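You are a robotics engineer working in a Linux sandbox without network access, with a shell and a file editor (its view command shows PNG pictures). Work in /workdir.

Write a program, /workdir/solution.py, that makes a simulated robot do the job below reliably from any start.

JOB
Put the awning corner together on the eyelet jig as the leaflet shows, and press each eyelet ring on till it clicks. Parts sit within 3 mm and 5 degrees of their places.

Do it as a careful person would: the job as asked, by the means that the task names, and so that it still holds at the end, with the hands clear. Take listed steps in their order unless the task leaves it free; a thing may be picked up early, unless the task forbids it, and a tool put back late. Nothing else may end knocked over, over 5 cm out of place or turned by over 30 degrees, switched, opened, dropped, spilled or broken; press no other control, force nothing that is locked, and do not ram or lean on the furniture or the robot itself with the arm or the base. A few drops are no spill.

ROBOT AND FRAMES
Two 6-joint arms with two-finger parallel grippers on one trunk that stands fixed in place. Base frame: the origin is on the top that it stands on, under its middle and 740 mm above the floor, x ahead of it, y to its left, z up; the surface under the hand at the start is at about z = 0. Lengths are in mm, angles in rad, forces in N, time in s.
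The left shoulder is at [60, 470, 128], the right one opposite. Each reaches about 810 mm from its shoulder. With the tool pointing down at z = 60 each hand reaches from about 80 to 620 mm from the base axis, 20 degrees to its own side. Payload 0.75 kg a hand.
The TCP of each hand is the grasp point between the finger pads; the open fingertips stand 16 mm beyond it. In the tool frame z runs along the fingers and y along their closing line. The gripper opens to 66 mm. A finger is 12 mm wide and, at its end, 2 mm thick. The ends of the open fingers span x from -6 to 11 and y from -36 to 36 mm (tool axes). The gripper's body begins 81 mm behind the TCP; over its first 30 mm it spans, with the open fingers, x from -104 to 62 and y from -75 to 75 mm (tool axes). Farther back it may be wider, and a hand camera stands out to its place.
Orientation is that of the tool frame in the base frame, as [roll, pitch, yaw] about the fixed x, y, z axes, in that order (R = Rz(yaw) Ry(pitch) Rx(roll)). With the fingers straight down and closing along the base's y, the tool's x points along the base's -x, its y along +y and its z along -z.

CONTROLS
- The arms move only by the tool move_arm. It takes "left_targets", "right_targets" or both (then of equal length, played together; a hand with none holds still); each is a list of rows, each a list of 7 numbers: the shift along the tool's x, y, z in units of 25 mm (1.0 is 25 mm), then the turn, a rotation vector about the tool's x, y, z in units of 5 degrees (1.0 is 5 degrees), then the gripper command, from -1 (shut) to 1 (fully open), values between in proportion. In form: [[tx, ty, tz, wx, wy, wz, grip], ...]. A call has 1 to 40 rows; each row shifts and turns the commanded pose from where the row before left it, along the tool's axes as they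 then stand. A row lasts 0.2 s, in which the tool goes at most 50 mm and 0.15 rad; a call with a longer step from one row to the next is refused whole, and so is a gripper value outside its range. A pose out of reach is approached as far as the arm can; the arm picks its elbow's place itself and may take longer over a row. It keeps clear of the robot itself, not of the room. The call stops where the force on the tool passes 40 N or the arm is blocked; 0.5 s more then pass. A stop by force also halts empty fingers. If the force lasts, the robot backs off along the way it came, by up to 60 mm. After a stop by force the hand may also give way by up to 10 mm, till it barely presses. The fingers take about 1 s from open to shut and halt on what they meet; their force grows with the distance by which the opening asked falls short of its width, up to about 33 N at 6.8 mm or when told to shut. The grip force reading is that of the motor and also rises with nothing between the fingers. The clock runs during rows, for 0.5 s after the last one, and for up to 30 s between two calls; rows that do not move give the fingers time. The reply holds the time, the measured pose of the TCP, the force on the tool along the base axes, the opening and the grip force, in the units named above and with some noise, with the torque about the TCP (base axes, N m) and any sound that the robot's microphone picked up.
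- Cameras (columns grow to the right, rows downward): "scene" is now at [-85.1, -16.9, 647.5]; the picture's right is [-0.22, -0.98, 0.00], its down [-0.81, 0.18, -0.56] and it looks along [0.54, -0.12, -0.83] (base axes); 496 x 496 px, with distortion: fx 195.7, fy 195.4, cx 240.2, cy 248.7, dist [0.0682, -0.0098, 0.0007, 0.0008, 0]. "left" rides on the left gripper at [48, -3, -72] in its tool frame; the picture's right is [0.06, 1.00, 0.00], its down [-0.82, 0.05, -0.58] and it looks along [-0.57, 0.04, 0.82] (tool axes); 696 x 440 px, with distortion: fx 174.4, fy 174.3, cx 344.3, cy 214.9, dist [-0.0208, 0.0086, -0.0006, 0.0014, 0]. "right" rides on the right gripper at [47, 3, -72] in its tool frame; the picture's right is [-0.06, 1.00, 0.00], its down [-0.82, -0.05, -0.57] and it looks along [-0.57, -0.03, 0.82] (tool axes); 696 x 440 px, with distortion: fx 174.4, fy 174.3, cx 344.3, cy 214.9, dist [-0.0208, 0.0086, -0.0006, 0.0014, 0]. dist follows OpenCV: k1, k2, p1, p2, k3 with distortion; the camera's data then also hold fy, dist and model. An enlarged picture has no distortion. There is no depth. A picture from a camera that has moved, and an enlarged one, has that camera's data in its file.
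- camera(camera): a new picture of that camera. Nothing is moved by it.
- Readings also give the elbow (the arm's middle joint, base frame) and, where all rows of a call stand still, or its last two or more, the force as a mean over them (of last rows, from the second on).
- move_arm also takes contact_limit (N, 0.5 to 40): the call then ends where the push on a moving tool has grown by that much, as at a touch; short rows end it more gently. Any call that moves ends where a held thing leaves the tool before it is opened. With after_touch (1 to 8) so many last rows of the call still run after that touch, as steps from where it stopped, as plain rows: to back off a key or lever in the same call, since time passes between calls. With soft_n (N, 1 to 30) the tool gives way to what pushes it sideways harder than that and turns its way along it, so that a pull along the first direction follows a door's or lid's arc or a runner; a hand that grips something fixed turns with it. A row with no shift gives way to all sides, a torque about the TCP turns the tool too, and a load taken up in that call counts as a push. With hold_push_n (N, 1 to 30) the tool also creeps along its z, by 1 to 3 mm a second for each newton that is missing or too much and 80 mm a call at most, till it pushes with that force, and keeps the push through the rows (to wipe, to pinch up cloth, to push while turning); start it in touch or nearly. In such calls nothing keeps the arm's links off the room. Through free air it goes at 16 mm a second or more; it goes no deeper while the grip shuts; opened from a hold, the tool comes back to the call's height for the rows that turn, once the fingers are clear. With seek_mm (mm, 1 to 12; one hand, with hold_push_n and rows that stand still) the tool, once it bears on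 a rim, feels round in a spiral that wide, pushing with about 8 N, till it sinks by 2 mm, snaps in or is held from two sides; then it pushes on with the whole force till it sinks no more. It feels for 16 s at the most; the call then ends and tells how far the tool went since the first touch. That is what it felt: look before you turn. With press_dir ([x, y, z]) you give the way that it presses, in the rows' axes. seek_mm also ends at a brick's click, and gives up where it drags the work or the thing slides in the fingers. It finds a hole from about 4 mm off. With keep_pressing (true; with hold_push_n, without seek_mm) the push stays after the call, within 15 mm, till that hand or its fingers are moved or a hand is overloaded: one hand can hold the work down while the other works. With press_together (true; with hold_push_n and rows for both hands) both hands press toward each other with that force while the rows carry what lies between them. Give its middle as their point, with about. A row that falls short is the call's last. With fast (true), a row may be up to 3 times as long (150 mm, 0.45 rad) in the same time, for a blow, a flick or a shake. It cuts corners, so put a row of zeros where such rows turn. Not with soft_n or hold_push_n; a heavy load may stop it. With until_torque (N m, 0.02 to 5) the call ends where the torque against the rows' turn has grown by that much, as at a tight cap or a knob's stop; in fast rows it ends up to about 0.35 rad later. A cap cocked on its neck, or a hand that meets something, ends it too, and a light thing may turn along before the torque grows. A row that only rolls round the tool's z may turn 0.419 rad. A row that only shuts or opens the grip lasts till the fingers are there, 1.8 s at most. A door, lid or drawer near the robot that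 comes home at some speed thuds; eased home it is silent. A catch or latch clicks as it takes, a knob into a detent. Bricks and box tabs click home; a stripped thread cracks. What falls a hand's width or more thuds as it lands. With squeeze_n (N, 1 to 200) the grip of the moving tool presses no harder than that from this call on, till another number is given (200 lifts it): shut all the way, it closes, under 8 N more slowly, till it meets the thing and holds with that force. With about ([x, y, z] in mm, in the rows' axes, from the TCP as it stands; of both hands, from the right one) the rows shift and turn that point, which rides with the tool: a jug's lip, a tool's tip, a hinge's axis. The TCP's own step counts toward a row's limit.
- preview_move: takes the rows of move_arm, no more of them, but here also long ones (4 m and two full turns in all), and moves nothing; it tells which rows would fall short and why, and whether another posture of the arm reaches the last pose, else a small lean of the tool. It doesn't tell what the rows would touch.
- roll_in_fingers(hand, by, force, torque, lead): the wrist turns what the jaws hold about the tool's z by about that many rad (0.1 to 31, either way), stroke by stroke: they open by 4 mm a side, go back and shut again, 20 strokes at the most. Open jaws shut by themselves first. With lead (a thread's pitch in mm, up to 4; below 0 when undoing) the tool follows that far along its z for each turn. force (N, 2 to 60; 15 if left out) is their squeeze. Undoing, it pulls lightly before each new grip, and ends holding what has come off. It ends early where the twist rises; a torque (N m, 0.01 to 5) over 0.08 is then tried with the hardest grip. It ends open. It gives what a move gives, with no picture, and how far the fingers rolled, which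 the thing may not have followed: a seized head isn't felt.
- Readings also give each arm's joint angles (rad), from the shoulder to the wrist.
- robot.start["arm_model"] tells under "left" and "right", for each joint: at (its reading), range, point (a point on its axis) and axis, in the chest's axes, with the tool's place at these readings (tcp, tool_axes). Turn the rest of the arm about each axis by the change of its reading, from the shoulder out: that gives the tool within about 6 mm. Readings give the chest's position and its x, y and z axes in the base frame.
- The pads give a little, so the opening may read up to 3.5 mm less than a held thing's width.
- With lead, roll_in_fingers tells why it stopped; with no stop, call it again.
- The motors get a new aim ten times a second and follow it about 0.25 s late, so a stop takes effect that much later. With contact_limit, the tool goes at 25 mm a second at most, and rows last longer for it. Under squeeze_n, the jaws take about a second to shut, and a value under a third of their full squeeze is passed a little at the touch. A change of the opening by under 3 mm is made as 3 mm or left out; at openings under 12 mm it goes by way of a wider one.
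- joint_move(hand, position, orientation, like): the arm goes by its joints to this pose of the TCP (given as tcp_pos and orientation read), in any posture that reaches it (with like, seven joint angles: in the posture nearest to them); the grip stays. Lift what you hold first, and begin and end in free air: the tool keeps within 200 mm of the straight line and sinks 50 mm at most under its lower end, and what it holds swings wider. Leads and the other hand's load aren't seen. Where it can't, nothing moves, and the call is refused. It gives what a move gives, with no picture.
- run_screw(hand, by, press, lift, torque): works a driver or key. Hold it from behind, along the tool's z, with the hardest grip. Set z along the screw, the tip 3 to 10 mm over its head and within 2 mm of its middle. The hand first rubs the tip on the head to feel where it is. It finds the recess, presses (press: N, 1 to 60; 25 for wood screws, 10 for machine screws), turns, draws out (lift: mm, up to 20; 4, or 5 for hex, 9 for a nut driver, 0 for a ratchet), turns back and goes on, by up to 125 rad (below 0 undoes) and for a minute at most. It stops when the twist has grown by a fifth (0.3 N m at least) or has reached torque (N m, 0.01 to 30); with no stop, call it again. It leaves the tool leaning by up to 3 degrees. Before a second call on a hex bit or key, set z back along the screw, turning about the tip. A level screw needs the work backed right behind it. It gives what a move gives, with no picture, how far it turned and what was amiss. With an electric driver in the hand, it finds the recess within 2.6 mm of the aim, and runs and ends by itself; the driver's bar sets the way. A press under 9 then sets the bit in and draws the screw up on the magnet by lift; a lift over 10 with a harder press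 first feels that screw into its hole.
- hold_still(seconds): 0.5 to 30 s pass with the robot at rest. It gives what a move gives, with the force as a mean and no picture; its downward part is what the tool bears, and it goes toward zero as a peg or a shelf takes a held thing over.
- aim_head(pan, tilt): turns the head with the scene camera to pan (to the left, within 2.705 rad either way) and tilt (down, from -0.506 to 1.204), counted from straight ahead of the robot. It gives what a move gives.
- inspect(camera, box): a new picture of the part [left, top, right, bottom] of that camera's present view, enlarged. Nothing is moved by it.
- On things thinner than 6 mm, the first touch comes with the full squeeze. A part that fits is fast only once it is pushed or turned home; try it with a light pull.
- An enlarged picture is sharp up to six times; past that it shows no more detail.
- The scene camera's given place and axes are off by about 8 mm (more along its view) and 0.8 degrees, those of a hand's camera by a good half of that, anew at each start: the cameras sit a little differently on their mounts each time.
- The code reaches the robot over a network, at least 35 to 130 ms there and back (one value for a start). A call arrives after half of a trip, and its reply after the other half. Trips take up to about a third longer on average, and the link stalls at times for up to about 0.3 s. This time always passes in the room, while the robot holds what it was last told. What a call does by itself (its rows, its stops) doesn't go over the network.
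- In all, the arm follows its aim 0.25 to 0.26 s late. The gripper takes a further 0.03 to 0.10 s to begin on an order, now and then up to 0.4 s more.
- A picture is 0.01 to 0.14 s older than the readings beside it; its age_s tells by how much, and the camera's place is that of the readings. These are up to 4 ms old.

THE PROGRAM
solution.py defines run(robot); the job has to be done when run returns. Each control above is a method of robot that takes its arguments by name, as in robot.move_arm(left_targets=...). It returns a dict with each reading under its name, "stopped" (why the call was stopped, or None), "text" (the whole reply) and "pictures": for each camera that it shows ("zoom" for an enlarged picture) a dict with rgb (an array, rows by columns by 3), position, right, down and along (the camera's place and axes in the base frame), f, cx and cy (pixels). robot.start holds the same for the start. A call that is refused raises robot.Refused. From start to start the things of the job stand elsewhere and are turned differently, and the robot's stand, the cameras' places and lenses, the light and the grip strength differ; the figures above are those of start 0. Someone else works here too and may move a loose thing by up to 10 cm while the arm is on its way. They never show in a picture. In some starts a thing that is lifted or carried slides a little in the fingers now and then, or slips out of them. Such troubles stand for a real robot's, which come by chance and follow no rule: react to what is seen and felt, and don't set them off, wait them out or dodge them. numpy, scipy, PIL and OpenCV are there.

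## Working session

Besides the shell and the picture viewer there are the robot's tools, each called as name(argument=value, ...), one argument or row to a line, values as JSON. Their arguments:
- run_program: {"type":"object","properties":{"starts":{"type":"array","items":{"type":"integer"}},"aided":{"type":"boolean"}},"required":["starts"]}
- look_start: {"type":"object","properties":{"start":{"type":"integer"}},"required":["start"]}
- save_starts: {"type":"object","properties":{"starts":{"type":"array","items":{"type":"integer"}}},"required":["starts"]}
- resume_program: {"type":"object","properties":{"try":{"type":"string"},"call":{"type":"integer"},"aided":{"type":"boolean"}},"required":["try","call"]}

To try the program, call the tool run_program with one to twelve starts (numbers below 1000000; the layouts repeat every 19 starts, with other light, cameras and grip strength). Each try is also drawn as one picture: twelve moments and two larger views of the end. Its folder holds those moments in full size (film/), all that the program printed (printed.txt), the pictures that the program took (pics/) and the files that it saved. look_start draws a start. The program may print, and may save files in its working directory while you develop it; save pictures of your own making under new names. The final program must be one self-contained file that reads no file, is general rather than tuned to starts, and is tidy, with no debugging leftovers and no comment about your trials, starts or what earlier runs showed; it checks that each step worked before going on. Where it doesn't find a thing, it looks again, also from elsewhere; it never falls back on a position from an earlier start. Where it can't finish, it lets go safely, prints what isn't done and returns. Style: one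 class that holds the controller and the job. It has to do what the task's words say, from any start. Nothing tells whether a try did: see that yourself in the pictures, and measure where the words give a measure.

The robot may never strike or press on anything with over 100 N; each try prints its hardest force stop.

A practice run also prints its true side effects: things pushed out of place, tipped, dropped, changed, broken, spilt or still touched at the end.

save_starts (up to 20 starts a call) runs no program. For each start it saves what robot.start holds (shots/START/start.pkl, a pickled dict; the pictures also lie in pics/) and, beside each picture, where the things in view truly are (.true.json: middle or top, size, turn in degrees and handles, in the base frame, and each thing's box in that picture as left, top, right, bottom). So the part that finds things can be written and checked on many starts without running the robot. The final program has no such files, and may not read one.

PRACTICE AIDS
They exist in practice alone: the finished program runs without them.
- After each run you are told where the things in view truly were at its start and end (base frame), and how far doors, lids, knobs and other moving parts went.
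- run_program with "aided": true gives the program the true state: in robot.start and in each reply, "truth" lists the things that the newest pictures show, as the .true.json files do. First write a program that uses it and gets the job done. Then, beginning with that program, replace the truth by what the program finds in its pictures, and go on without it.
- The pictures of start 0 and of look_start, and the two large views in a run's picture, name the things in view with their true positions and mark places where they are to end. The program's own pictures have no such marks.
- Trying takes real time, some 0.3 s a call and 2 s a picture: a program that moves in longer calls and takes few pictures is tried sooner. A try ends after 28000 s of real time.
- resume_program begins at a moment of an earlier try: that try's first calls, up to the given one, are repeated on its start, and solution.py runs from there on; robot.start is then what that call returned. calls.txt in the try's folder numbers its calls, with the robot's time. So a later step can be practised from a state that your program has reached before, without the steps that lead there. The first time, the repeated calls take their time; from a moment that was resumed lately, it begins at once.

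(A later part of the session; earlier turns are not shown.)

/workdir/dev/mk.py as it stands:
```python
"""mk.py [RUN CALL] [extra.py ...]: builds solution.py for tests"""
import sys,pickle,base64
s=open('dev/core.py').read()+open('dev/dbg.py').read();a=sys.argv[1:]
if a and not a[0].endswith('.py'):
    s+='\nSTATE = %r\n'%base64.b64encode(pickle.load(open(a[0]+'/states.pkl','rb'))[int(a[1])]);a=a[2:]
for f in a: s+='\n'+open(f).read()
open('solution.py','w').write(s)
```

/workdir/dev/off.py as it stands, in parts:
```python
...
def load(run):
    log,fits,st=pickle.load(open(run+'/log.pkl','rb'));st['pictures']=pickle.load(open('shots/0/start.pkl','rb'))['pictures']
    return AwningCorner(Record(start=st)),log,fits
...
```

```bash
cd /workdir; python3 - <<'E'
import json,glob,cv2,numpy as np
ims=[]
for s in range(19):
    f=sorted(glob.glob(f'shots/{s}/pics/*scene*.true.json'))[0]
    t=[x for x in json.load(open(f))['things'] if x['name']=='leaflet']
    im=cv2.imread(f.replace('.true.json','.png'))
    if not t: continue
    l,tp,r,b=t[0]['box']
    ims.append(cv2.resize(im[max(tp,0):b,max(l,0):r],(360,280),interpolation=cv2.INTER_CUBIC))
while len(ims)%5: ims.append(ims[0]*0)
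cv2.imwrite('dev/a.png',np.vstack([np.hstack(ims[i:i+5]) for i in range(0,len(ims),5)]))
E
ls pics dev | head -80
```

```text
dev:
a.png
an1.py
an10.py
an2.py
an3.py
an4.py
an5.py
an6.py
an7.py
an8.py
an9.py
b.png
base.py
core.py
core_v1.py
core_v2.py
core_v3.py
core_v4.py
core_v5.py
core_v6.py
dbg.py
drop.py
drop2.py
e1.py
e2.py
e3.py
e4.py
e5.py
e6.py
ed.py
geo.py
kin.py
m.png
m1.py
m2.py
m3.py
m4.py
m5.py
m6.py
m7.py
m8.py
m9.py
mk.py
mont.py
o0.png
o1.png
o1.py
o2.png
o2.py
o3.png
o3.py
o4.png
o4.py
o5.png
o5.py
o6.py
o7.py
o8.py
obs.pkl
off.py
p1.py
s1.py
s2.py
s3.py
s4.py
sheet.py
st.py
t1.py
t2.py
t3.py
t4.py
t5.py
t6.py
t7.py
vis0.py
x1.py
x2.py
x3.py
```

View /workdir/dev/a.png

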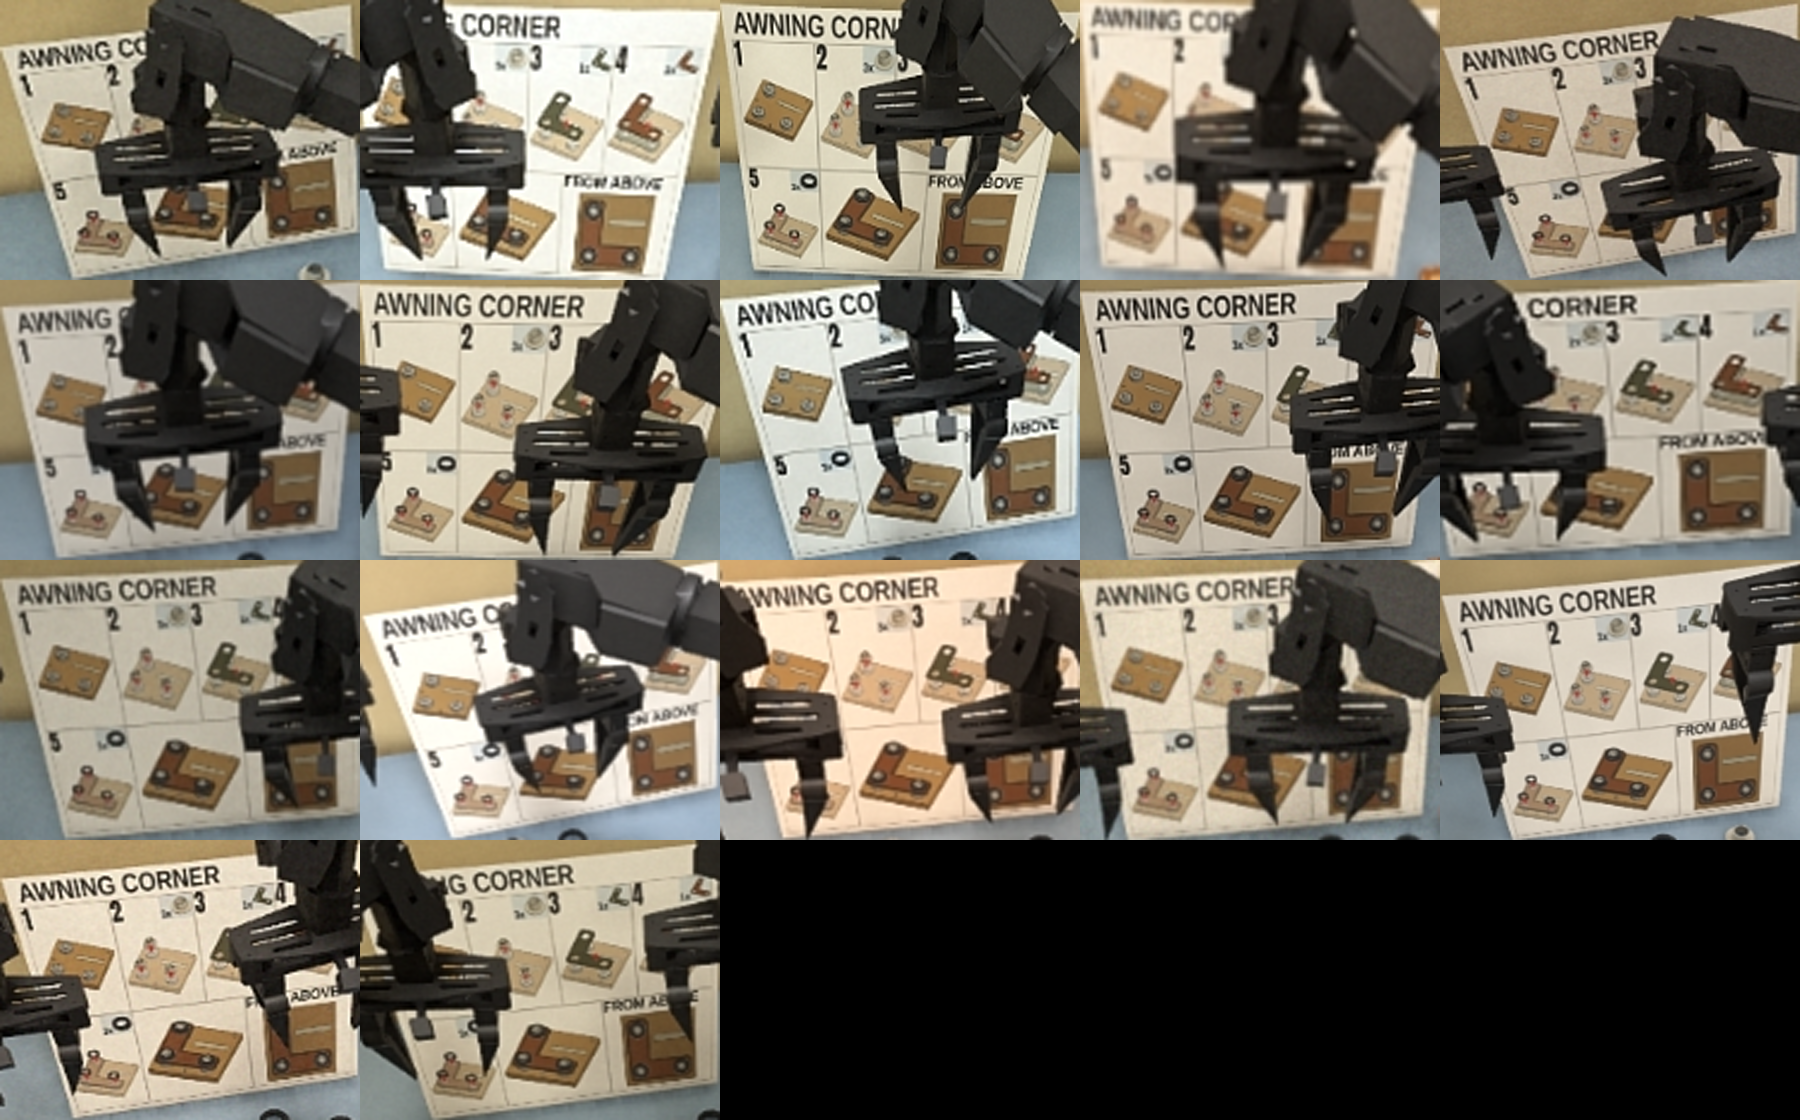

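```bash
cd /workdir; cp dev/core.py dev/core_v7.py; python3 dev/mk.py
```

```text
(no output)
```

run_program(
  starts=[80,81,82,83,84,85,86,87,88,89,90,91],
)

```text
start 80: the program ran to its end; ended at 383 s after 228 calls; force stops 0; side effects: none; picture: runs/035_start80/film.png
truly, at the start (base frame, mm): canvas corner patch middle [430.0, 387.0, 16.0], turned -83.0 degrees; leather wear strip middle [270.0, -297.0, 16.0], turned -119.0 degrees; eyelet barrel middle [304.0, 210.0, 9.0], turned -61.0 degrees; eyelet barrel middle [170.0, 168.0, 9.0], turned 23.0 degrees; eyelet barrel middle [273.0, 407.0, 9.0], turned -19.0 degrees; eyelet ring middle [432.0, -106.0, 4.0], turned -132.0 degrees; eyelet ring middle [148.0, -7.0, 4.0], turned -173.0 degrees; eyelet ring middle [179.0, -125.0, 4.0], turned 57.0 degrees; batten rest middle [432.0, 386.0, 7.0], turned -83.0 degrees; leaflet middle [601.0, 26.0, 133.0], turned -86.0 degrees; batten rest middle [270.0, -299.0, 7.0], turned -119.0 degrees
truly, at the end (base frame, mm): canvas corner patch middle [318.0, 50.0, 34.0], turned -90.0 degrees; leather wear strip middle [317.0, 50.0, 37.0], turned -90.0 degrees; eyelet barrel middle [372.0, 105.0, 39.0], turned -64.0 degrees; eyelet barrel middle [263.0, -5.0, 39.0], turned 23.0 degrees; eyelet barrel middle [262.0, 105.0, 39.0], turned -62.0 degrees; eyelet ring middle [262.0, 105.0, 43.0], turned -67.0 degrees; eyelet ring middle [372.0, 105.0, 43.0], turned -127.0 degrees; eyelet ring middle [263.0, -5.0, 43.0], turned 52.0 degrees; batten rest middle [431.0, 385.0, 7.0], turned -83.0 degrees; batten rest middle [270.0, -300.0, 7.0], turned -120.0 degrees
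[71] Setback: the barrel is not where it was.
[228] The awning corner is together.
[228] cpu 21

start 81: the program ran to its end; ended at 363 s after 224 calls; force stops 0; side effects: none; picture: runs/035_start81/film.png
truly, at the start (base frame, mm): canvas corner patch middle [312.0, 209.0, 16.0], turned -78.0 degrees; leather wear strip middle [335.0, -445.0, 16.0], turned -79.0 degrees; eyelet barrel middle [154.0, 56.0, 9.0], turned 40.0 degrees; eyelet barrel middle [133.0, -83.0, 9.0], turned -105.0 degrees; eyelet barrel middle [406.0, -14.0, 9.0], turned -104.0 degrees; eyelet ring middle [266.0, -269.0, 4.0], turned -170.0 degrees; eyelet ring middle [103.0, -266.0, 4.0], turned -156.0 degrees; eyelet ring middle [353.0, -264.0, 4.0], turned 140.0 degrees; batten rest middle [314.0, 207.0, 7.0], turned -78.0 degrees; leaflet middle [568.0, -120.0, 133.0], turned -89.0 degrees; batten rest middle [336.0, -446.0, 7.0], turned -79.0 degrees
truly, at the end (base frame, mm): canvas corner patch middle [268.0, -100.0, 34.0], turned -90.0 degrees; leather wear strip middle [268.0, -101.0, 37.0], turned -90.0 degrees; eyelet barrel middle [212.0, -45.0, 39.0], turned -16.0 degrees; eyelet barrel middle [212.0, -155.0, 39.0], turned -81.0 degrees; eyelet barrel middle [323.0, -45.0, 39.0], turned -46.0 degrees; eyelet ring middle [212.0, -155.0, 43.0], turned -151.0 degrees; eyelet ring middle [212.0, -45.0, 43.0], turned -166.0 degrees; eyelet ring middle [323.0, -45.0, 43.0], turned 162.0 degrees; batten rest middle [336.0, -447.0, 7.0], turned -79.0 degrees; batten rest middle [313.0, 208.0, 7.0], turned -78.0 degrees
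[33] Setback: the fingers do not get down beside the part.
[224] The awning corner is together.
[224] cpu 21

start 82: the program ran to its end; ended at 344 s after 209 calls; force stops 0; side effects: none; picture: runs/035_start82/film.png
truly, at the start (base frame, mm): canvas corner patch middle [365.0, 257.0, 16.0], turned -75.0 degrees; leather wear strip middle [421.0, -434.0, 16.0], turned -107.0 degrees; eyelet barrel middle [404.0, 12.0, 9.0], turned -20.0 degrees; eyelet barrel middle [315.0, 46.0, 9.0], turned 85.0 degrees; eyelet barrel middle [80.0, 188.0, 9.0], turned 3.0 degrees; eyelet ring middle [201.0, -386.0, 4.0], turned 21.0 degrees; eyelet ring middle [415.0, -169.0, 4.0], turned 162.0 degrees; eyelet ring middle [303.0, -264.0, 4.0], turned 151.0 degrees; leaflet middle [561.0, -100.0, 133.0], turned -90.0 degrees; batten rest middle [366.0, 256.0, 7.0], turned -75.0 degrees; batten rest middle [422.0, -436.0, 7.0], turned -107.0 degrees
truly, at the end (base frame, mm): canvas corner patch middle [267.0, -100.0, 34.0], turned -90.0 degrees; leather wear strip middle [267.0, -100.0, 37.0], turned -90.0 degrees; eyelet barrel middle [322.0, -45.0, 39.0], turned -82.0 degrees; eyelet barrel middle [212.0, -155.0, 39.0], turned 76.0 degrees; eyelet barrel middle [212.0, -45.0, 39.0], turned 13.0 degrees; eyelet ring middle [212.0, -155.0, 43.0], turned 56.0 degrees; eyelet ring middle [322.0, -45.0, 43.0], turned -140.0 degrees; eyelet ring middle [212.0, -45.0, 43.0], turned -179.0 degrees; batten rest middle [423.0, -436.0, 7.0], turned -106.0 degrees; batten rest middle [365.0, 255.0, 7.0], turned -75.0 degrees
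[209] The awning corner is together.
[209] cpu 20

start 83: the program ran to its end; ended at 350 s after 215 calls; force stops 0; side effects: none; picture: runs/035_start83/film.png
truly, at the start (base frame, mm): canvas corner patch middle [313.0, 301.0, 16.0], turned -69.0 degrees; leather wear strip middle [384.0, -345.0, 16.0], turned -89.0 degrees; eyelet barrel middle [445.0, -95.0, 9.0], turned 149.0 degrees; eyelet barrel middle [358.0, 107.0, 9.0], turned -82.0 degrees; eyelet barrel middle [89.0, -24.0, 9.0], turned -84.0 degrees; eyelet ring middle [455.0, -172.0, 4.0], turned 170.0 degrees; eyelet ring middle [335.0, -202.0, 4.0], turned -99.0 degrees; eyelet ring middle [169.0, -295.0, 4.0], turned 170.0 degrees; batten rest middle [386.0, -346.0, 7.0], turned -89.0 degrees; leaflet middle [609.0, -116.0, 133.0], turned -92.0 degrees; batten rest middle [315.0, 300.0, 7.0], turned -69.0 degrees
truly, at the end (base frame, mm): canvas corner patch middle [317.0, -50.0, 34.0], turned -89.0 degrees; leather wear strip middle [317.0, -50.0, 37.0], turned -89.0 degrees; eyelet barrel middle [262.0, -105.0, 39.0], turned 25.0 degrees; eyelet barrel middle [371.0, 5.0, 39.0], turned -96.0 degrees; eyelet barrel middle [262.0, 5.0, 39.0], turned -136.0 degrees; eyelet ring middle [371.0, 5.0, 43.0], turned -137.0 degrees; eyelet ring middle [262.0, 5.0, 43.0], turned -75.0 degrees; eyelet ring middle [262.0, -105.0, 43.0], turned 168.0 degrees; batten rest middle [314.0, 300.0, 7.0], turned -69.0 degrees; batten rest middle [386.0, -347.0, 7.0], turned -88.0 degrees
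[215] The awning corner is together.
[215] cpu 19

start 84: the program ran to its end; ended at 427 s after 247 calls; force stops 0; side effects: none; picture: runs/035_start84/film.png
truly, at the start (base frame, mm): canvas corner patch middle [233.0, 238.0, 16.0], turned -108.0 degrees; leather wear strip middle [365.0, -442.0, 16.0], turned -126.0 degrees; eyelet barrel middle [136.0, -24.0, 9.0], turned 159.0 degrees; eyelet barrel middle [242.0, 91.0, 9.0], turned 8.0 degrees; eyelet barrel middle [400.0, 90.0, 9.0], turned -133.0 degrees; eyelet ring middle [408.0, -126.0, 4.0], turned 66.0 degrees; eyelet ring middle [420.0, -24.0, 4.0], turned 102.0 degrees; eyelet ring middle [105.0, -287.0, 4.0], turned 157.0 degrees; batten rest middle [234.0, 236.0, 7.0], turned -108.0 degrees; leaflet middle [561.0, -100.0, 133.0], turned -90.0 degrees; batten rest middle [366.0, -444.0, 7.0], turned -126.0 degrees
truly, at the end (base frame, mm): canvas corner patch middle [268.0, -101.0, 34.0], turned -90.0 degrees; leather wear strip middle [268.0, -101.0, 37.0], turned -90.0 degrees; eyelet barrel middle [213.0, -155.0, 38.0], turned -159.0 degrees; eyelet barrel middle [212.0, -45.0, 38.0], turned -6.0 degrees; eyelet barrel middle [322.0, -45.0, 38.0], turned 160.0 degrees; eyelet ring middle [212.0, -45.0, 43.0], turned -38.0 degrees; eyelet ring middle [322.0, -45.0, 43.0], turned 161.0 degrees; eyelet ring middle [213.0, -155.0, 44.0], turned 141.0 degrees; batten rest middle [365.0, -444.0, 7.0], turned -126.0 degrees; batten rest middle [235.0, 236.0, 7.0], turned -107.0 degrees
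[96] Setback: the barrel does not sit on its post.
[99] hunt barrel
[112] set upright barrel 113
[247] The awning corner is together.
[247] cpu 29

start 85: the program ran to its end; ended at 364 s after 219 calls; force stops 0; side effects: none; picture: runs/035_start85/film.png
truly, at the start (base frame, mm): canvas corner patch middle [348.0, 243.0, 16.0], turned -96.0 degrees; leather wear strip middle [349.0, -351.0, 16.0], turned -88.0 degrees; eyelet barrel middle [94.0, 38.0, 9.0], turned -132.0 degrees; eyelet barrel middle [341.0, 90.0, 9.0], turned 165.0 degrees; eyelet barrel middle [413.0, 55.0, 9.0], turned 115.0 degrees; eyelet ring middle [412.0, -207.0, 4.0], turned -113.0 degrees; eyelet ring middle [284.0, -216.0, 4.0], turned -48.0 degrees; eyelet ring middle [408.0, -22.0, 4.0], turned -90.0 degrees; batten rest middle [349.0, 242.0, 7.0], turned -96.0 degrees; leaflet middle [561.0, -50.0, 133.0], turned -90.0 degrees; batten rest middle [351.0, -352.0, 7.0], turned -88.0 degrees
truly, at the end (base frame, mm): canvas corner patch middle [267.0, -50.0, 34.0], turned -90.0 degrees; leather wear strip middle [267.0, -50.0, 37.0], turned -90.0 degrees; eyelet barrel middle [213.0, -105.0, 39.0], turned -81.0 degrees; eyelet barrel middle [212.0, 5.0, 39.0], turned 147.0 degrees; eyelet barrel middle [322.0, 5.0, 39.0], turned 52.0 degrees; eyelet ring middle [322.0, 5.0, 43.0], turned -45.0 degrees; eyelet ring middle [213.0, -105.0, 43.0], turned -31.0 degrees; eyelet ring middle [212.0, 5.0, 43.0], turned 171.0 degrees; batten rest middle [349.0, -353.0, 7.0], turned -88.0 degrees; batten rest middle [348.0, 242.0, 7.0], turned -96.0 degrees
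[164] Setback: the fingers do not get down beside the part.
[219] The awning corner is together.
[219] cpu 21

start 86: the program ran to its end; ended at 339 s after 214 calls; force stops 0; side effects: none; picture: runs/035_start86/film.png
truly, at the start (base frame, mm): canvas corner patch middle [247.0, 264.0, 16.0], turned -86.0 degrees; leather wear strip middle [405.0, -399.0, 16.0], turned -56.0 degrees; eyelet barrel middle [151.0, 34.0, 9.0], turned 73.0 degrees; eyelet barrel middle [453.0, 75.0, 9.0], turned -8.0 degrees; eyelet barrel middle [237.0, -199.0, 9.0], turned 155.0 degrees; eyelet ring middle [104.0, -98.0, 4.0], turned 85.0 degrees; eyelet ring middle [218.0, -323.0, 4.0], turned -13.0 degrees; eyelet ring middle [434.0, -193.0, 4.0], turned -50.0 degrees; leaflet middle [605.0, -19.0, 133.0], turned -90.0 degrees; batten rest middle [407.0, -399.0, 7.0], turned -56.0 degrees; batten rest middle [249.0, 263.0, 7.0], turned -86.0 degrees
truly, at the end (base frame, mm): canvas corner patch middle [317.0, -49.0, 34.0], turned -90.0 degrees; leather wear strip middle [317.0, -49.0, 37.0], turned -90.0 degrees; eyelet barrel middle [262.0, 5.0, 39.0], turned 83.0 degrees; eyelet barrel middle [372.0, 6.0, 39.0], turned -73.0 degrees; eyelet barrel middle [262.0, -105.0, 39.0], turned 164.0 degrees; eyelet ring middle [262.0, 5.0, 43.0], turned 93.0 degrees; eyelet ring middle [262.0, -105.0, 43.0], turned 5.0 degrees; eyelet ring middle [372.0, 6.0, 43.0], turned 13.0 degrees; batten rest middle [407.0, -400.0, 7.0], turned -56.0 degrees; batten rest middle [249.0, 263.0, 7.0], turned -86.0 degrees
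[214] The awning corner is together.
[214] cpu 19

start 87: the program ran to its end; ended at 350 s after 212 calls; force stops 0; side effects: none; picture: runs/035_start87/film.png
truly, at the start (base frame, mm): canvas corner patch middle [370.0, 267.0, 16.0], turned -76.0 degrees; leather wear strip middle [387.0, -376.0, 16.0], turned -75.0 degrees; eyelet barrel middle [130.0, 41.0, 9.0], turned -48.0 degrees; eyelet barrel middle [428.0, 94.0, 9.0], turned 42.0 degrees; eyelet barrel middle [339.0, 125.0, 9.0], turned 6.0 degrees; eyelet ring middle [273.0, -221.0, 4.0], turned -114.0 degrees; eyelet ring middle [171.0, -65.0, 4.0], turned -159.0 degrees; eyelet ring middle [478.0, -214.0, 4.0], turned -103.0 degrees; batten rest middle [371.0, 266.0, 7.0], turned -76.0 degrees; leaflet middle [590.0, 75.0, 133.0], turned -88.0 degrees; batten rest middle [389.0, -377.0, 7.0], turned -75.0 degrees
truly, at the end (base frame, mm): canvas corner patch middle [318.0, -50.0, 34.0], turned -90.0 degrees; leather wear strip middle [318.0, -50.0, 37.0], turned -90.0 degrees; eyelet barrel middle [262.0, -105.0, 39.0], turned -44.0 degrees; eyelet barrel middle [372.0, 5.0, 39.0], turned -16.0 degrees; eyelet barrel middle [263.0, 5.0, 39.0], turned -16.0 degrees; eyelet ring middle [262.0, -105.0, 43.0], turned -104.0 degrees; eyelet ring middle [263.0, 5.0, 43.0], turned -167.0 degrees; eyelet ring middle [372.0, 5.0, 43.0], turned -150.0 degrees; batten rest middle [388.0, -378.0, 7.0], turned -75.0 degrees; batten rest middle [370.0, 267.0, 7.0], turned -76.0 degrees
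[212] The awning corner is together.
[212] cpu 19

start 88: the program ran to its end; ended at 334 s after 201 calls; force stops 0; side effects: none; picture: runs/035_start88/film.png
truly, at the start (base frame, mm): canvas corner patch middle [349.0, 213.0, 16.0], turned -92.0 degrees; leather wear strip middle [269.0, -456.0, 16.0], turned -87.0 degrees; eyelet barrel middle [389.0, 58.0, 9.0], turned -51.0 degrees; eyelet barrel middle [204.0, 153.0, 9.0], turned 140.0 degrees; eyelet barrel middle [410.0, -26.0, 9.0], turned -178.0 degrees; eyelet ring middle [138.0, -263.0, 4.0], turned 105.0 degrees; eyelet ring middle [401.0, -113.0, 4.0], turned -41.0 degrees; eyelet ring middle [298.0, -268.0, 4.0], turned 93.0 degrees; batten rest middle [350.0, 211.0, 7.0], turned -92.0 degrees; leaflet middle [548.0, -152.0, 133.0], turned -91.0 degrees; batten rest middle [271.0, -458.0, 7.0], turned -87.0 degrees
truly, at the end (base frame, mm): canvas corner patch middle [268.0, -101.0, 34.0], turned -90.0 degrees; leather wear strip middle [268.0, -99.0, 37.0], turned -90.0 degrees; eyelet barrel middle [323.0, -45.0, 39.0], turned -112.0 degrees; eyelet barrel middle [213.0, -45.0, 39.0], turned 126.0 degrees; eyelet barrel middle [212.0, -155.0, 39.0], turned -119.0 degrees; eyelet ring middle [212.0, -155.0, 43.0], turned 104.0 degrees; eyelet ring middle [323.0, -45.0, 43.0], turned -165.0 degrees; eyelet ring middle [213.0, -45.0, 43.0], turned 122.0 degrees; batten rest middle [270.0, -458.0, 7.0], turned -87.0 degrees; batten rest middle [350.0, 212.0, 7.0], turned -92.0 degrees
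[201] The awning corner is together.
[201] cpu 19

start 89: the program ran to its end; ended at 368 s after 216 calls; force stops 0; side effects: none; picture: runs/035_start89/film.png
truly, at the start (base frame, mm): canvas corner patch middle [384.0, 295.0, 16.0], turned -112.0 degrees; leather wear strip middle [293.0, -406.0, 16.0], turned -115.0 degrees; eyelet barrel middle [471.0, 9.0, 9.0], turned 90.0 degrees; eyelet barrel middle [326.0, 105.0, 9.0], turned -6.0 degrees; eyelet barrel middle [145.0, 12.0, 9.0], turned -9.0 degrees; eyelet ring middle [280.0, -248.0, 4.0], turned -85.0 degrees; eyelet ring middle [449.0, -201.0, 4.0], turned 122.0 degrees; eyelet ring middle [448.0, 127.0, 4.0], turned 80.0 degrees; batten rest middle [385.0, 293.0, 7.0], turned -112.0 degrees; leaflet middle [611.0, -50.0, 133.0], turned -90.0 degrees; batten rest middle [293.0, -408.0, 7.0], turned -115.0 degrees
truly, at the end (base frame, mm): canvas corner patch middle [317.0, -49.0, 34.0], turned -89.0 degrees; leather wear strip middle [316.0, -50.0, 37.0], turned -89.0 degrees; eyelet barrel middle [371.0, 5.0, 39.0], turned 42.0 degrees; eyelet barrel middle [262.0, 5.0, 39.0], turned -22.0 degrees; eyelet barrel middle [262.0, -105.0, 39.0], turned -52.0 degrees; eyelet ring middle [262.0, -105.0, 43.0], turned -72.0 degrees; eyelet ring middle [371.0, 5.0, 43.0], turned -167.0 degrees; eyelet ring middle [262.0, 5.0, 43.0], turned -173.0 degrees; batten rest middle [293.0, -408.0, 7.0], turned -115.0 degrees; batten rest middle [385.0, 293.0, 7.0], turned -112.0 degrees
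[216] The awning corner is together.
[216] cpu 19

start 90: the program ran to its end; ended at 379 s after 217 calls; force stops 0; side effects: none; picture: runs/035_start90/film.png
truly, at the start (base frame, mm): canvas corner patch middle [274.0, 315.0, 16.0], turned -109.0 degrees; leather wear strip middle [259.0, -354.0, 16.0], turned -54.0 degrees; eyelet barrel middle [138.0, 141.0, 9.0], turned -175.0 degrees; eyelet barrel middle [258.0, 129.0, 9.0], turned -164.0 degrees; eyelet barrel middle [3.0, 152.0, 9.0], turned 6.0 degrees; eyelet ring middle [366.0, -45.0, 4.0], turned -15.0 degrees; eyelet ring middle [337.0, 121.0, 4.0], turned 69.0 degrees; eyelet ring middle [311.0, -187.0, 4.0], turned 36.0 degrees; leaflet middle [514.0, -17.0, 133.0], turned -89.0 degrees; batten rest middle [275.0, 313.0, 7.0], turned -109.0 degrees; batten rest middle [261.0, -354.0, 7.0], turned -54.0 degrees
truly, at the end (base frame, mm): canvas corner patch middle [217.0, -1.0, 34.0], turned -90.0 degrees; leather wear strip middle [217.0, -1.0, 37.0], turned -90.0 degrees; eyelet barrel middle [162.0, 55.0, 39.0], turned -175.0 degrees; eyelet barrel middle [272.0, 55.0, 39.0], turned -153.0 degrees; eyelet barrel middle [162.0, -55.0, 39.0], turned -57.0 degrees; eyelet ring middle [162.0, 55.0, 43.0], turned -110.0 degrees; eyelet ring middle [272.0, 55.0, 43.0], turned 174.0 degrees; eyelet ring middle [162.0, -55.0, 43.0], turned 63.0 degrees; batten rest middle [261.0, -354.0, 7.0], turned -54.0 degrees; batten rest middle [275.0, 313.0, 7.0], turned -109.0 degrees
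[164] Setback: the ring is not where it was.
[217] The awning corner is together.
[217] cpu 22

start 91: the program ran to its end; ended at 401 s after 241 calls; force stops 0; side effects: none; picture: runs/035_start91/film.png
truly, at the start (base frame, mm): canvas corner patch middle [381.0, 203.0, 16.0], turned -78.0 degrees; leather wear strip middle [435.0, -411.0, 16.0], turned -93.0 degrees; eyelet barrel middle [240.0, 123.0, 9.0], turned 100.0 degrees; eyelet barrel middle [155.0, -57.0, 9.0], turned -81.0 degrees; eyelet barrel middle [336.0, 47.0, 9.0], turned -101.0 degrees; eyelet ring middle [456.0, -277.0, 4.0], turned 78.0 degrees; eyelet ring middle [192.0, -285.0, 4.0], turned 25.0 degrees; eyelet ring middle [469.0, -170.0, 4.0], turned 15.0 degrees; batten rest middle [382.0, 202.0, 7.0], turned -78.0 degrees; leaflet middle [611.0, -100.0, 133.0], turned -90.0 degrees; batten rest middle [436.0, -413.0, 7.0], turned -93.0 degrees
truly, at the end (base frame, mm): canvas corner patch middle [317.0, -100.0, 34.0], turned -90.0 degrees; leather wear strip middle [317.0, -100.0, 37.0], turned -90.0 degrees; eyelet barrel middle [262.0, -46.0, 39.0], turned 89.0 degrees; eyelet barrel middle [262.0, -155.0, 39.0], turned -98.0 degrees; eyelet barrel middle [372.0, -45.0, 39.0], turned -109.0 degrees; eyelet ring middle [262.0, -46.0, 43.0], turned 140.0 degrees; eyelet ring middle [262.0, -155.0, 43.0], turned 28.0 degrees; eyelet ring middle [372.0, -45.0, 43.0], turned -111.0 degrees; batten rest middle [436.0, -413.0, 7.0], turned -93.0 degrees; batten rest middle [382.0, 202.0, 7.0], turned -78.0 degrees
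[49] Setback: the barrel is not where it was.
[212] Setback: the fingers do not get down beside the part.
[241] The awning corner is together.
[241] cpu 23
```

```bash
cd /workdir; awk '/^\[(7[0-9]|8[0-9]|9[0-9]|10[0-2]) /' runs/035_start84/trace.txt | cut -c1-240; echo ......; grep -n -E "APPROACH ring|press |snap|heard|release|LOWER ring|sight_part:ring " runs/035_start84/trace.txt | tail -50 | cut -c1-220
```

```text
[72 t123.0]  fit19 sight_part:barrel share 1.00 n 92 at [395.31  94.01   0.26] tilt [-0.02  0.01] yaw 0.0 d [-4.63  5.34  0.26]
[74 t124.7]  fit20 sight_part:barrel share 0.97 n 83 at [395.16  94.33   0.29] tilt [-0.24 -0.01] yaw -0.0 d [-0.15  0.32  0.03]
[75 t125.8]   settle 0 from [-0.06 -1.24  0.39] to [-0.06 -1.24  0.39] [-0.15 -0.2  -0.28] bias [-1.  1.  2. -1. -5. -2.]
[79 t131.5]   took left at [394.8   93.56  26.59] tilt [19.79  0.1 ] F [1.3, 0.0, -2.1] gap 24.5 17.4 tips in part [-0.49 -0.02  5.73]
[81 t134.7]  fit21 sight_held:barrel share 0.85 n 35 at [322.9  -53.37  60.56] tilt [-0.56  0.56] yaw -62.94 d [ 0.22 -0.4   0.18]
[81 t134.7]   held [-0.9  -0.03  5.56] change [0.46 0.02 0.17] [ 0.07 -0.49 -0.02]
[81 t134.7]  fit22 fit_post share 0.85 n 44 at [318.16 -41.28  43.33] tilt [ 0.   -0.03] yaw 0.23 d [-0.08  0.75  2.13]
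[89 t145.1]   settle 7 from [-1.2  -0.54  1.13] to [ 0.95  0.44 -1.24] [ 0.09 -0.03 -0.05] bias [-1.  0.  2.  2. -6. -3.]
[90 t150.3] LOWER barrel short 0.4 side [ 0.02 -0.31] left at [317.73 -40.81  42.78] tilt [  8.95 -16.91] F [1.3, -2.7, 2.5] gap 24.5 17.5
[91 t151.9]      press left at [317.67 -40.45  37.32] tilt [  8.8  -16.69] F [4.7, -9.6, 5.2] gap 24.5 17.8
[92 t153.5]      press left at [318.   -40.67  37.61] tilt [  8.87 -16.77] F [0.0, 0.7, -0.4] gap 24.5 17.9
[92 t153.5]   above seat -0.1
[92 t153.5]   release left at [318.   -40.67  37.61] tilt [  8.87 -16.77] F [0.0, 0.7, -0.4] gap 24.5 17.9 part [318.44 -41.44  32.05]
[96 t157.4]   bare? 1 False 0.53 0.87 n 61 score 1.21
[96 t157.4]  fit23 sight_part:barrel share 0.56 n 48 at [317.14 -39.04  33.28] tilt [ 1.31 -2.22] yaw -62.85 d [-1.02  2.23  1.15]
[96 t157.4] PRINT Setback: the barrel does not sit on its post.
[99 t161.3] SURVEY [209.05 -43.27] [460, -320, 112] [('c', 204, 310, 14), ('l', 342, -363, 14), ('r', 416, -26, 0), ('r', 100, -282, 0), ('r', 402, -127, 0)]
[99 t161.3] CHECKPOINT 99
[99 t161.3] PRINT hunt barrel
[101 t166.0]   bare? 1 True 0.91 0.72 n 58 score 0.54
[101 t166.0]  fit24 sight_part:barrel share 0.00 n 0 at [318.16 -41.28   0.  ] tilt [0. 0.] yaw 0.0 d [0. 0. 0.]
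[101 t166.0]  fit25 sight_part:barrel180 share 0.00 n 0 at [318.16 -41.28   0.  ] tilt [0. 0.] yaw 0.0 d [0. 0. 0.]
[101 t166.0]  fit26 side:barrel124 share 0.00 n 0 at [318.16 -41.28   0.  ] tilt [0. 0.] yaw 0.0 d [0. 0. 0.]
[101 t166.0]  fit27 side:barrel50 share 0.00 n 0 at [318.16 -41.28   0.  ] tilt [0. 0.] yaw 0.0 d [0. 0. 0.]
......
33:[44 t75.3]      press left at [209.79 -45.38  41.34] tilt [ 0.22 -0.54] F [0.8, -1.1, 0.2] gap 24.5 17.3
35:[44 t75.3]   release left at [209.79 -45.38  41.34] tilt [ 0.22 -0.54] F [0.8, -1.1, 0.2] gap 24.5 17.3 part [209.05 -42.87  31.95]
50:[64 t110.4]      press right at [ 208.83 -154.26   35.11] tilt [-2.73 -3.55] F [-1.0, 1.6, 11.9] gap 24.5 17.3
51:[65 t112.0]      press right at [ 208.82 -154.26   35.21] tilt [-2.73 -3.55] F [-0.7, 0.1, -0.4] gap 24.5 17.7
53:[65 t112.0]   release right at [ 208.82 -154.26   35.21] tilt [-2.73 -3.55] F [-0.7, 0.1, -0.4] gap 24.5 17.7 part [ 208.6  -155.06   31.08]
67:[91 t151.9]      press left at [317.67 -40.45  37.32] tilt [  8.8  -16.69] F [4.7, -9.6, 5.2] gap 24.5 17.8
68:[92 t153.5]      press left at [318.   -40.67  37.61] tilt [  8.87 -16.77] F [0.0, 0.7, -0.4] gap 24.5 17.9
70:[92 t153.5]   release left at [318.   -40.67  37.61] tilt [  8.87 -16.77] F [0.0, 0.7, -0.4] gap 24.5 17.9 part [318.44 -41.44  32.05]
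113:[137 t246.0]   release left at [250.58 -43.14  26.35] tilt [ 0.31 -1.15] F [2.1, -4.8, 1.6] gap 55.4 17.3 part [209.6  -42.96  34.1 ]
131:[165 t292.8]   release right at [251.4  -43.29  35.78] tilt [-0.3   0.07] F [0.1, 0.3, 7.9] gap 51.1 18.0 part [210.73 -43.87  43.02]
134:[169 t297.9] APPROACH ring right [  99.57 -282.26    0.  ] yaw 77 lean [0. 0.] posture [  1.36  -0.01 214.74] crowd 0.0
135:[171 t303.3]  fit49 sight_part:ring share 0.98 n 98 at [ 105.29 -284.71   -2.02] tilt [ 0.64 -0.04] yaw 0.0 d [ 5.73 -2.45 -2.02]
136:[173 t304.9]  fit50 sight_part:ring share 0.99 n 99 at [ 105.37 -285.14   -1.46] tilt [-0.03 -0.23] yaw 0.0 d [ 0.08 -0.43  0.56]
143:[182 t322.9] LOWER ring short -0.6 side [-0.36 -0.19] right at [ 210.5  -154.28   40.8 ] tilt [-0.57 -0.73] F [0.0, 0.7, 1.7] gap 42.1 26.1
144:[183 t324.5]      press right at [ 210.54 -154.24   40.1 ] tilt [-0.48 -0.58] F [0.4, -0.3, 14.9] gap 42.1 26.2
145:[184 t326.1]      press right at [ 210.56 -154.16   40.29] tilt [-0.39 -0.63] F [-0.2, 0.2, 0.4] gap 42.1 25.7
147:[185 t327.7]      press right at [ 210.8  -154.15   39.69] tilt [-0.28 -0.56] F [0.0, 0.8, 17.7] gap 42.1 25.5
148:[186 t329.4]    TEXT move_arm ['heard: snap'] send
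149:[186 t329.4]      press right at [ 211.06 -154.2    38.29] tilt [-0.16 -0.36] F [1.1, 2.3, 19.7] gap 41.8 25.6
150:[187 t331.0]      press right at [ 211.07 -154.19   38.19] tilt [-0.13 -0.31] F [-0.9, 1.3, 30.0] gap 41.8 25.2
151:[188 t332.6]    TEXT move_arm ['heard: pop'] send
152:[188 t332.6]      press right at [ 211.   -154.21   38.87] tilt [ 0.04 -0.34] F [0.5, -0.1, 4.1] gap 41.8 24.7
153:[188 t332.6]   release right at [ 211.   -154.21   38.87] tilt [ 0.04 -0.34] F [0.5, -0.1, 4.1] gap 41.8 24.7 part [ 211.84 -152.94   37.93]
154:[192 t336.2]  fit53 sight_part:ring share 0.55 n 55 at [ 212.29 -152.45   39.24] tilt [0.12 3.02] yaw -13.18 d [0.59 0.37 1.01]
157:[192 t336.2] APPROACH ring right [ 401.96 -127.03    0.  ] yaw 177 lean [0. 0.] posture [  0.79   2.3  490.65] crowd 4.3
158:[194 t341.6]  fit55 sight_part:ring share 0.96 n 96 at [ 407.77 -121.67   -0.47] tilt [-0.23 -0.83] yaw -0.0 d [ 5.81  5.37 -0.47]
159:[196 t343.3]  fit56 sight_part:ring share 0.92 n 92 at [ 407.9  -122.05    0.17] tilt [ 0.16 -0.42] yaw -0.0 d [ 0.13 -0.38  0.63]
166:[206 t363.9] LOWER ring short -0.66 side [-0.67 -0.37] right at [209.93 -43.8   41.27] tilt [-0.83 -0.95] F [0.9, 0.3, 1.3] gap 42.1 26.2
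167:[207 t365.5]      press right at [210.04 -43.62  40.57] tilt [-0.8  -1.02] F [0.1, 2.3, 14.5] gap 42.1 25.9
168:[208 t367.1]      press right at [210.06 -43.39  40.77] tilt [-0.75 -0.92] F [0.4, 2.7, 2.9] gap 42.1 25.5
170:[209 t368.8]      press right at [210.3  -43.48  39.96] tilt [-0.6  -0.86] F [-0.2, 2.3, 17.9] gap 42.1 25.1
171:[210 t370.4]    TEXT move_arm ['heard: snap'] send
172:[210 t370.4]      press right at [210.33 -43.33  38.76] tilt [-0.54 -0.7 ] F [1.0, 3.5, 22.1] gap 42.1 25.5
173:[211 t372.0]      press right at [210.41 -43.32  38.44] tilt [-0.24 -0.58] F [0.8, 3.3, 28.2] gap 41.8 25.1
174:[212 t373.6]      press right at [210.31 -43.22  38.44] tilt [-0.24 -0.58] F [0.0, 2.3, -0.7] gap 41.8 25.2
175:[212 t373.6]   release right at [210.31 -43.22  38.44] tilt [-0.24 -0.58] F [0.0, 2.3, -0.7] gap 41.8 25.2 part [210.74 -42.61  36.84]
176:[216 t377.2]  fit59 sight_part:ring share 0.45 n 45 at [211.03 -42.9   39.95] tilt [3.6  4.14] yaw -106.58 d [ 0.01 -0.07  1.83]
179:[216 t377.2] APPROACH ring right [416.08 -26.23   0.  ] yaw 3 lean [20.  1.] posture [  1.    -0.94 530.44] crowd 13.6
180:[218 t382.1]  fit61 sight_part:ring share 0.97 n 97 at [420.63 -19.49  -0.5 ] tilt [-0.45 -0.14] yaw -0.0 d [ 4.56  6.74 -0.5 ]
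181:[220 t383.8]  fit62 sight_part:ring share 0.83 n 83 at [420.41 -19.56   0.39] tilt [-0.51 -0.06] yaw -0.0 d [-0.22 -0.07  0.89]
189:[236 t409.6] LOWER ring short -0.31 side [-1.11 -0.62] right at [321.07 -41.65  43.42] tilt [ 9.94 16.03] F [-0.9, 1.2, 1.0] gap 42.5 25.6
190:[237 t411.3]      press right at [320.74 -41.95  42.42] tilt [ 9.78 16.01] F [1.7, 4.7, 11.2] gap 42.1 25.8
191:[238 t412.9]      press right at [321.08 -40.69  43.26] tilt [ 9.9  16.26] F [-0.2, -0.3, -0.9] gap 42.1 25.7
193:[239 t414.5]      press right at [320.91 -42.16  42.31] tilt [ 9.7  15.94] F [1.4, 2.9, 15.9] gap 42.1 25.4
194:[240 t416.1]    TEXT move_arm ['heard: snap'] send
195:[240 t416.1]      press right at [320.27 -42.21  40.89] tilt [ 9.57 15.76] F [3.5, 7.9, 15.7] gap 41.8 24.8
196:[241 t417.7]      press right at [320.28 -42.22  40.89] tilt [ 9.62 15.72] F [5.6, 9.8, 20.1] gap 41.8 25.1
197:[242 t419.3]      press right at [320.17 -41.91  40.89] tilt [ 9.57 15.76] F [-0.1, 1.3, -1.5] gap 41.8 24.5
198:[242 t419.3]   release right at [320.17 -41.91  40.89] tilt [ 9.57 15.76] F [-0.1, 1.3, -1.5] gap 41.8 24.5 part [319.98 -42.43  38.38]
199:[246 t423.2]  fit66 sight_part:ring share 0.69 n 69 at [322.48 -40.81  38.42] tilt [-0.83 -1.99] yaw 55.24 d [ 0.47  0.73 -0.59]
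```

```bash
cd /workdir; for s in 81 85 91; do echo == $s; grep -B7 -A14 "do not get down" runs/035_start$s/trace.txt | cut -c1-220; done
```

```text
== 81
[23 t40.0]   learn res [-0.03 -0.03 -0.13] [ 0.12 -0.09  0.  ] dq [ 0.4 -0.3  0.4 -1.5  0.6  0.4] jig [209.62 -45.74]
[26 t43.9] SURVEY [209.62 -45.74] [464, -340, 92] [('c', 243, 250, 14), ('l', 259, -402, 14), ('r', 343, -262, 0), ('r', 257, -268, 0), ('r', 95, -264, 0), ('b', 150, 56, 0), ('b', 128, -83, 0), ('b', 400, -14, 0)]
[26 t43.9] CHECKPOINT 26
[26 t43.9] APPROACH barrel right [149.91  56.45   0.  ] yaw 80 lean [0. 0.] posture [  1.4   -0.01 545.08] crowd 0.0
[28 t49.8]  fit9 sight_part:barrel share 1.00 n 100 at [149.24  53.73  -0.57] tilt [-0.29 -0.1 ] yaw -0.0 d [-0.67 -2.72 -0.57]
[30 t51.5]  fit10 sight_part:barrel share 1.00 n 100 at [149.23  53.88  -0.56] tilt [-0.23 -0.16] yaw -0.0 d [-0.01  0.15  0.02]
[31 t53.0]   settle 0 from [-0.43  0.73 -1.73] to [-0.43  0.73 -1.73] [-0.34  0.15  0.01] bias [ 0.  4. -5. -1. -0.  2.]
[33 t55.9] PRINT Setback: the fingers do not get down beside the part.
[36 t60.2] SURVEY [209.62 -45.74] [464, -340, 92] [('c', 243, 250, 14), ('l', 259, -402, 14), ('r', 343, -262, 0), ('r', 257, -268, 0), ('r', 95, -264, 0), ('b', 150, 56, 0), ('b', 128, -83, 0), ('b', 400, -14, 0)]
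[36 t60.2] CHECKPOINT 36
[36 t60.2] APPROACH barrel right [149.91  56.45   0.  ] yaw 116 lean [0. 0.] posture [  1.41   0.62 544.55] crowd 0.0
[38 t66.0]  fit11 sight_part:barrel share 1.00 n 100 at [148.84  53.81  -0.57] tilt [-0.21 -0.07] yaw -0.0 d [-1.07 -2.64 -0.57]
[40 t67.8]  fit12 sight_part:barrel share 1.00 n 100 at [148.79  53.53  -0.48] tilt [-0.18 -0.11] yaw -0.0 d [-0.05 -0.28  0.09]
[42 t70.5]   settle 1 from [-2.51 -1.38 -2.11] to [-1.23 -0.87  0.41] [-0.21 -0.15  0.03] bias [-1. -1. -2. -1. -2.  0.]
[47 t77.5]   took right at [147.61  55.97  25.04] tilt [0.01 0.03] F [-0.1, -0.7, -2.1] gap 24.4 17.1 tips in part [-0.64  1.3   6.24]
[49 t80.9]  fit13 sight_held:barrel share 0.86 n 59 at [220.33 -15.29  54.91] tilt [-0.15 -1.81] yaw -45.92 d [-0.59 -1.84 -5.88]
[49 t80.9]   held [-1.8   3.26 12.02] change [ 0.91 -1.73 -5.87] [1.08 1.23 0.  ]
[49 t80.9]  fit14 fit_post share 0.96 n 54 at [206.6  -46.08  40.76] tilt [-0.01 -0.04] yaw -1.08 d [ 0.2   0.4  -0.44]
[51 t84.4]   settle 1 from [ 0.19 -1.62 -0.01] to [0.21 0.49 1.83] [ 0.35  0.43 -0.01] bias [-2. -5.  1.  2.  0. -2.]
[52 t89.5] LOWER barrel short -0.78 side [ 0.34 -3.15] right at [207.98 -45.46  45.44] tilt [ 0.31 -2.55] F [-0.1, -1.3, 1.5] gap 24.4 18.2
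[53 t91.1]      press right at [208.98 -44.15  41.7 ] tilt [ 0.17 -2.21] F [1.8, 3.9, 11.7] gap 24.4 18.0
[54 t92.7]      press right at [209.08 -44.39  41.91] tilt [ 0.14 -2.32] F [-0.4, 0.2, -0.9] gap 24.4 17.4
== 85
[157 t260.1]  fit41 sight_part:ringO share 0.90 n 54 at [ 208.47 -105.65   37.36] tilt [-0.89 -2.01] yaw 19.11 d [-0.2   0.16 -0.97]
[157 t260.1] CHECKPOINT 157
[157 t260.1] APPROACH ring right [397.94 -26.24   0.  ] yaw 4 lean [20.  2.] posture [  1.02  -0.95 519.35] crowd 3.3
[159 t264.1]  fit42 sight_part:ring share 0.99 n 99 at [406.39 -23.28   0.31] tilt [-0.33  0.05] yaw 0.0 d [8.45 2.97 0.31]
[161 t265.7]  fit43 sight_part:ring share 0.86 n 86 at [406.45 -23.36   0.96] tilt [-0.38 -0.04] yaw 0.0 d [ 0.06 -0.09  0.65]
[161 t265.7]  fit44 sight_part:ring180 share 0.48 n 48 at [407.6  -23.27  -0.87] tilt [2.16 0.08] yaw -0.0 d [ 1.21  0.   -1.19]
[162 t267.0]   settle 0 from [0.84 0.52 1.37] to [0.84 0.52 1.37] [ 0.32 -0.24  0.34] bias [-2. -2. -2.  0.  1. -3.]
[164 t269.8] PRINT Setback: the fingers do not get down beside the part.
[167 t273.6] SURVEY [209.93   4.01] [456, -268, 164] [('r', 408, -208, 0), ('r', 400, -22, 0)]
[167 t273.6] CHECKPOINT 167
[167 t273.6] APPROACH ring right [399.94 -22.23   0.  ] yaw 173 lean [0. 0.] posture [  0.93   2.09 567.81] crowd 6.9
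[169 t282.8]  fit45 sight_part:ring share 0.96 n 96 at [404.61 -22.6    0.4 ] tilt [-0.33 -0.84] yaw -0.0 d [ 4.67 -0.37  0.4 ]
[171 t284.4]  fit46 sight_part:ring share 0.94 n 94 at [405.08 -23.38   0.97] tilt [-0.27 -0.52] yaw -0.0 d [ 0.47 -0.78  0.57]
[172 t285.6]   settle 0 from [-0.93  0.07  0.59] to [-0.93  0.07  0.59] [-0.03 -0.04 -0.07] bias [-0. -1. -1. -1.  2. -0.]
[176 t291.5]   took right at [405.43 -23.71  22.68] tilt [ 0.06 -0.11] F [-0.3, -0.8, -2.8] gap 42.5 29.1 tips in part [ 0.63 -0.08  1.71]
[178 t296.3]  fit47 sight_held:ring share 0.98 n 83 at [218.28  33.1   66.22] tilt [-0.44  0.11] yaw -100.18 d [-0.33 -1.25 -0.27]
[178 t296.3]   held [-0.66  0.03  1.99] change [ 1.29 -0.1  -0.28] [0.35 0.19 0.  ]
[178 t296.3]  fit48 fit_post share 1.00 n 56 at [209.17   4.96  40.97] tilt [0. 0.] yaw -0.14 d [ 0.04  0.14 -0.23]
[180 t299.7]   settle 1 from [0.99 1.57 2.32] to [-0.32 -0.04  0.96] [-0.01 -0.05  0.28] bias [-1. -2. -4.  1.  3. -2.]
[181 t304.9] LOWER ring short -0.78 side [ 0.87 -1.82] right at [210.2    3.81  41.67] tilt [-0.65 -0.66] F [-0.2, -1.1, 1.2] gap 42.5 29.8
[182 t306.6]      press right at [210.15   4.26  40.94] tilt [-0.52 -0.47] F [-1.8, -1.3, 12.4] gap 42.5 29.7
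[183 t308.2]      press right at [210.15   4.46  41.24] tilt [-0.52 -0.47] F [0.4, 1.5, 1.2] gap 42.5 30.0
== 91
[205 t337.2]  fit55 sight_part:ringO share 0.97 n 58 at [262.85 -43.66  38.73] tilt [-0.78 -2.09] yaw 62.82 d [ 0.1  -0.5  -0.06]
[205 t337.2] CHECKPOINT 205
[205 t337.2] APPROACH ring right [ 472.5  -167.35    0.  ] yaw 0 lean [20.  0.] posture [  0.72  -0.72 463.53] crowd 10.1
[207 t340.6]  fit56 sight_part:ring share 1.00 n 100 at [ 471.31 -167.61   -0.26] tilt [-0.13 -0.11] yaw -0.0 d [-1.19 -0.26 -0.26]
[209 t342.2]  fit57 sight_part:ring share 0.84 n 84 at [ 471.5  -167.68    0.26] tilt [-0.35 -0.07] yaw -0.0 d [ 0.19 -0.07  0.52]
[209 t342.2]  fit58 sight_part:ring180 share 0.49 n 49 at [ 472.79 -167.59   -1.61] tilt [ 2.   -1.29] yaw 0.02 d [ 1.48  0.03 -1.35]
[210 t343.7]   settle 0 from [ 0.7  -0.04  1.32] to [ 0.7  -0.04  1.32] [ 0.29 -0.08 -0.05] bias [  0.  -0.   7.  -0. -11.   1.]
[212 t346.5] PRINT Setback: the fingers do not get down beside the part.
[215 t350.0] SURVEY [262.77 -43.76] [518, -316, 118] [('r', 469, -167, 0)]
[215 t350.0] CHECKPOINT 215
[215 t350.0] APPROACH ring right [ 468.5  -167.35    0.  ] yaw -180 lean [0. 0.] posture [  0.64   2.51 514.15] crowd 9.6
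[218 t361.1]  fit59 sight_part:ring share 0.97 n 97 at [ 470.1  -167.23   -0.54] tilt [-0.11 -0.55] yaw -0.0 d [ 1.59  0.12 -0.54]
[220 t362.7]  fit60 sight_part:ring share 0.96 n 96 at [ 470.01 -167.47    0.32] tilt [-0.1  -0.41] yaw -0.0 d [-0.09 -0.23  0.85]
[221 t364.0]   settle 0 from [ 0.28  1.48 -0.14] to [ 0.28  1.48 -0.14] [-0.02 -0.06  0.18] bias [ 1.  0.  3.  0. -4.  2.]
[225 t370.0]   took right at [ 469.22 -167.81   21.46] tilt [-0.08 -0.27] F [-0.2, 0.0, -1.7] gap 41.5 32.3 tips in part [-1.22 -0.    1.22]
[227 t375.4]  fit61 sight_held:ring share 1.00 n 79 at [393.85 -16.12  65.95] tilt [-0.19  0.03] yaw -127.06 d [ 1.03  0.96 -0.28]
[227 t375.4]   held [ 0.16 -0.24  1.49] change [-1.39  0.24 -0.27] [ 0.3   0.24 -0.  ]
[227 t375.4]  fit62 fit_post share 1.00 n 64 at [372.99 -42.12  41.62] tilt [0. 0.] yaw 0.32 d [0.23 0.22 0.42]
[230 t380.2]   settle 2 from [1.15 1.27 2.25] to [-0.27 -0.11 -0.55] [ 0.1  -0.1   0.02] bias [ 2. -1.  5. -2. -6.  3.]
[231 t385.4] LOWER ring short -0.85 side [-1.32 -0.66] right at [371.39 -42.75  41.76] tilt [-0.69 -0.32] F [-1.0, -1.1, 4.8] gap 41.5 32.3
[232 t387.0]      press right at [371.49 -42.85  41.26] tilt [-0.69 -0.32] F [0.5, 1.1, 14.6] gap 41.5 32.6
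[233 t388.7]      press right at [371.49 -42.75  41.86] tilt [-0.69 -0.32] F [0.7, 1.0, 1.9] gap 41.5 32.6
```

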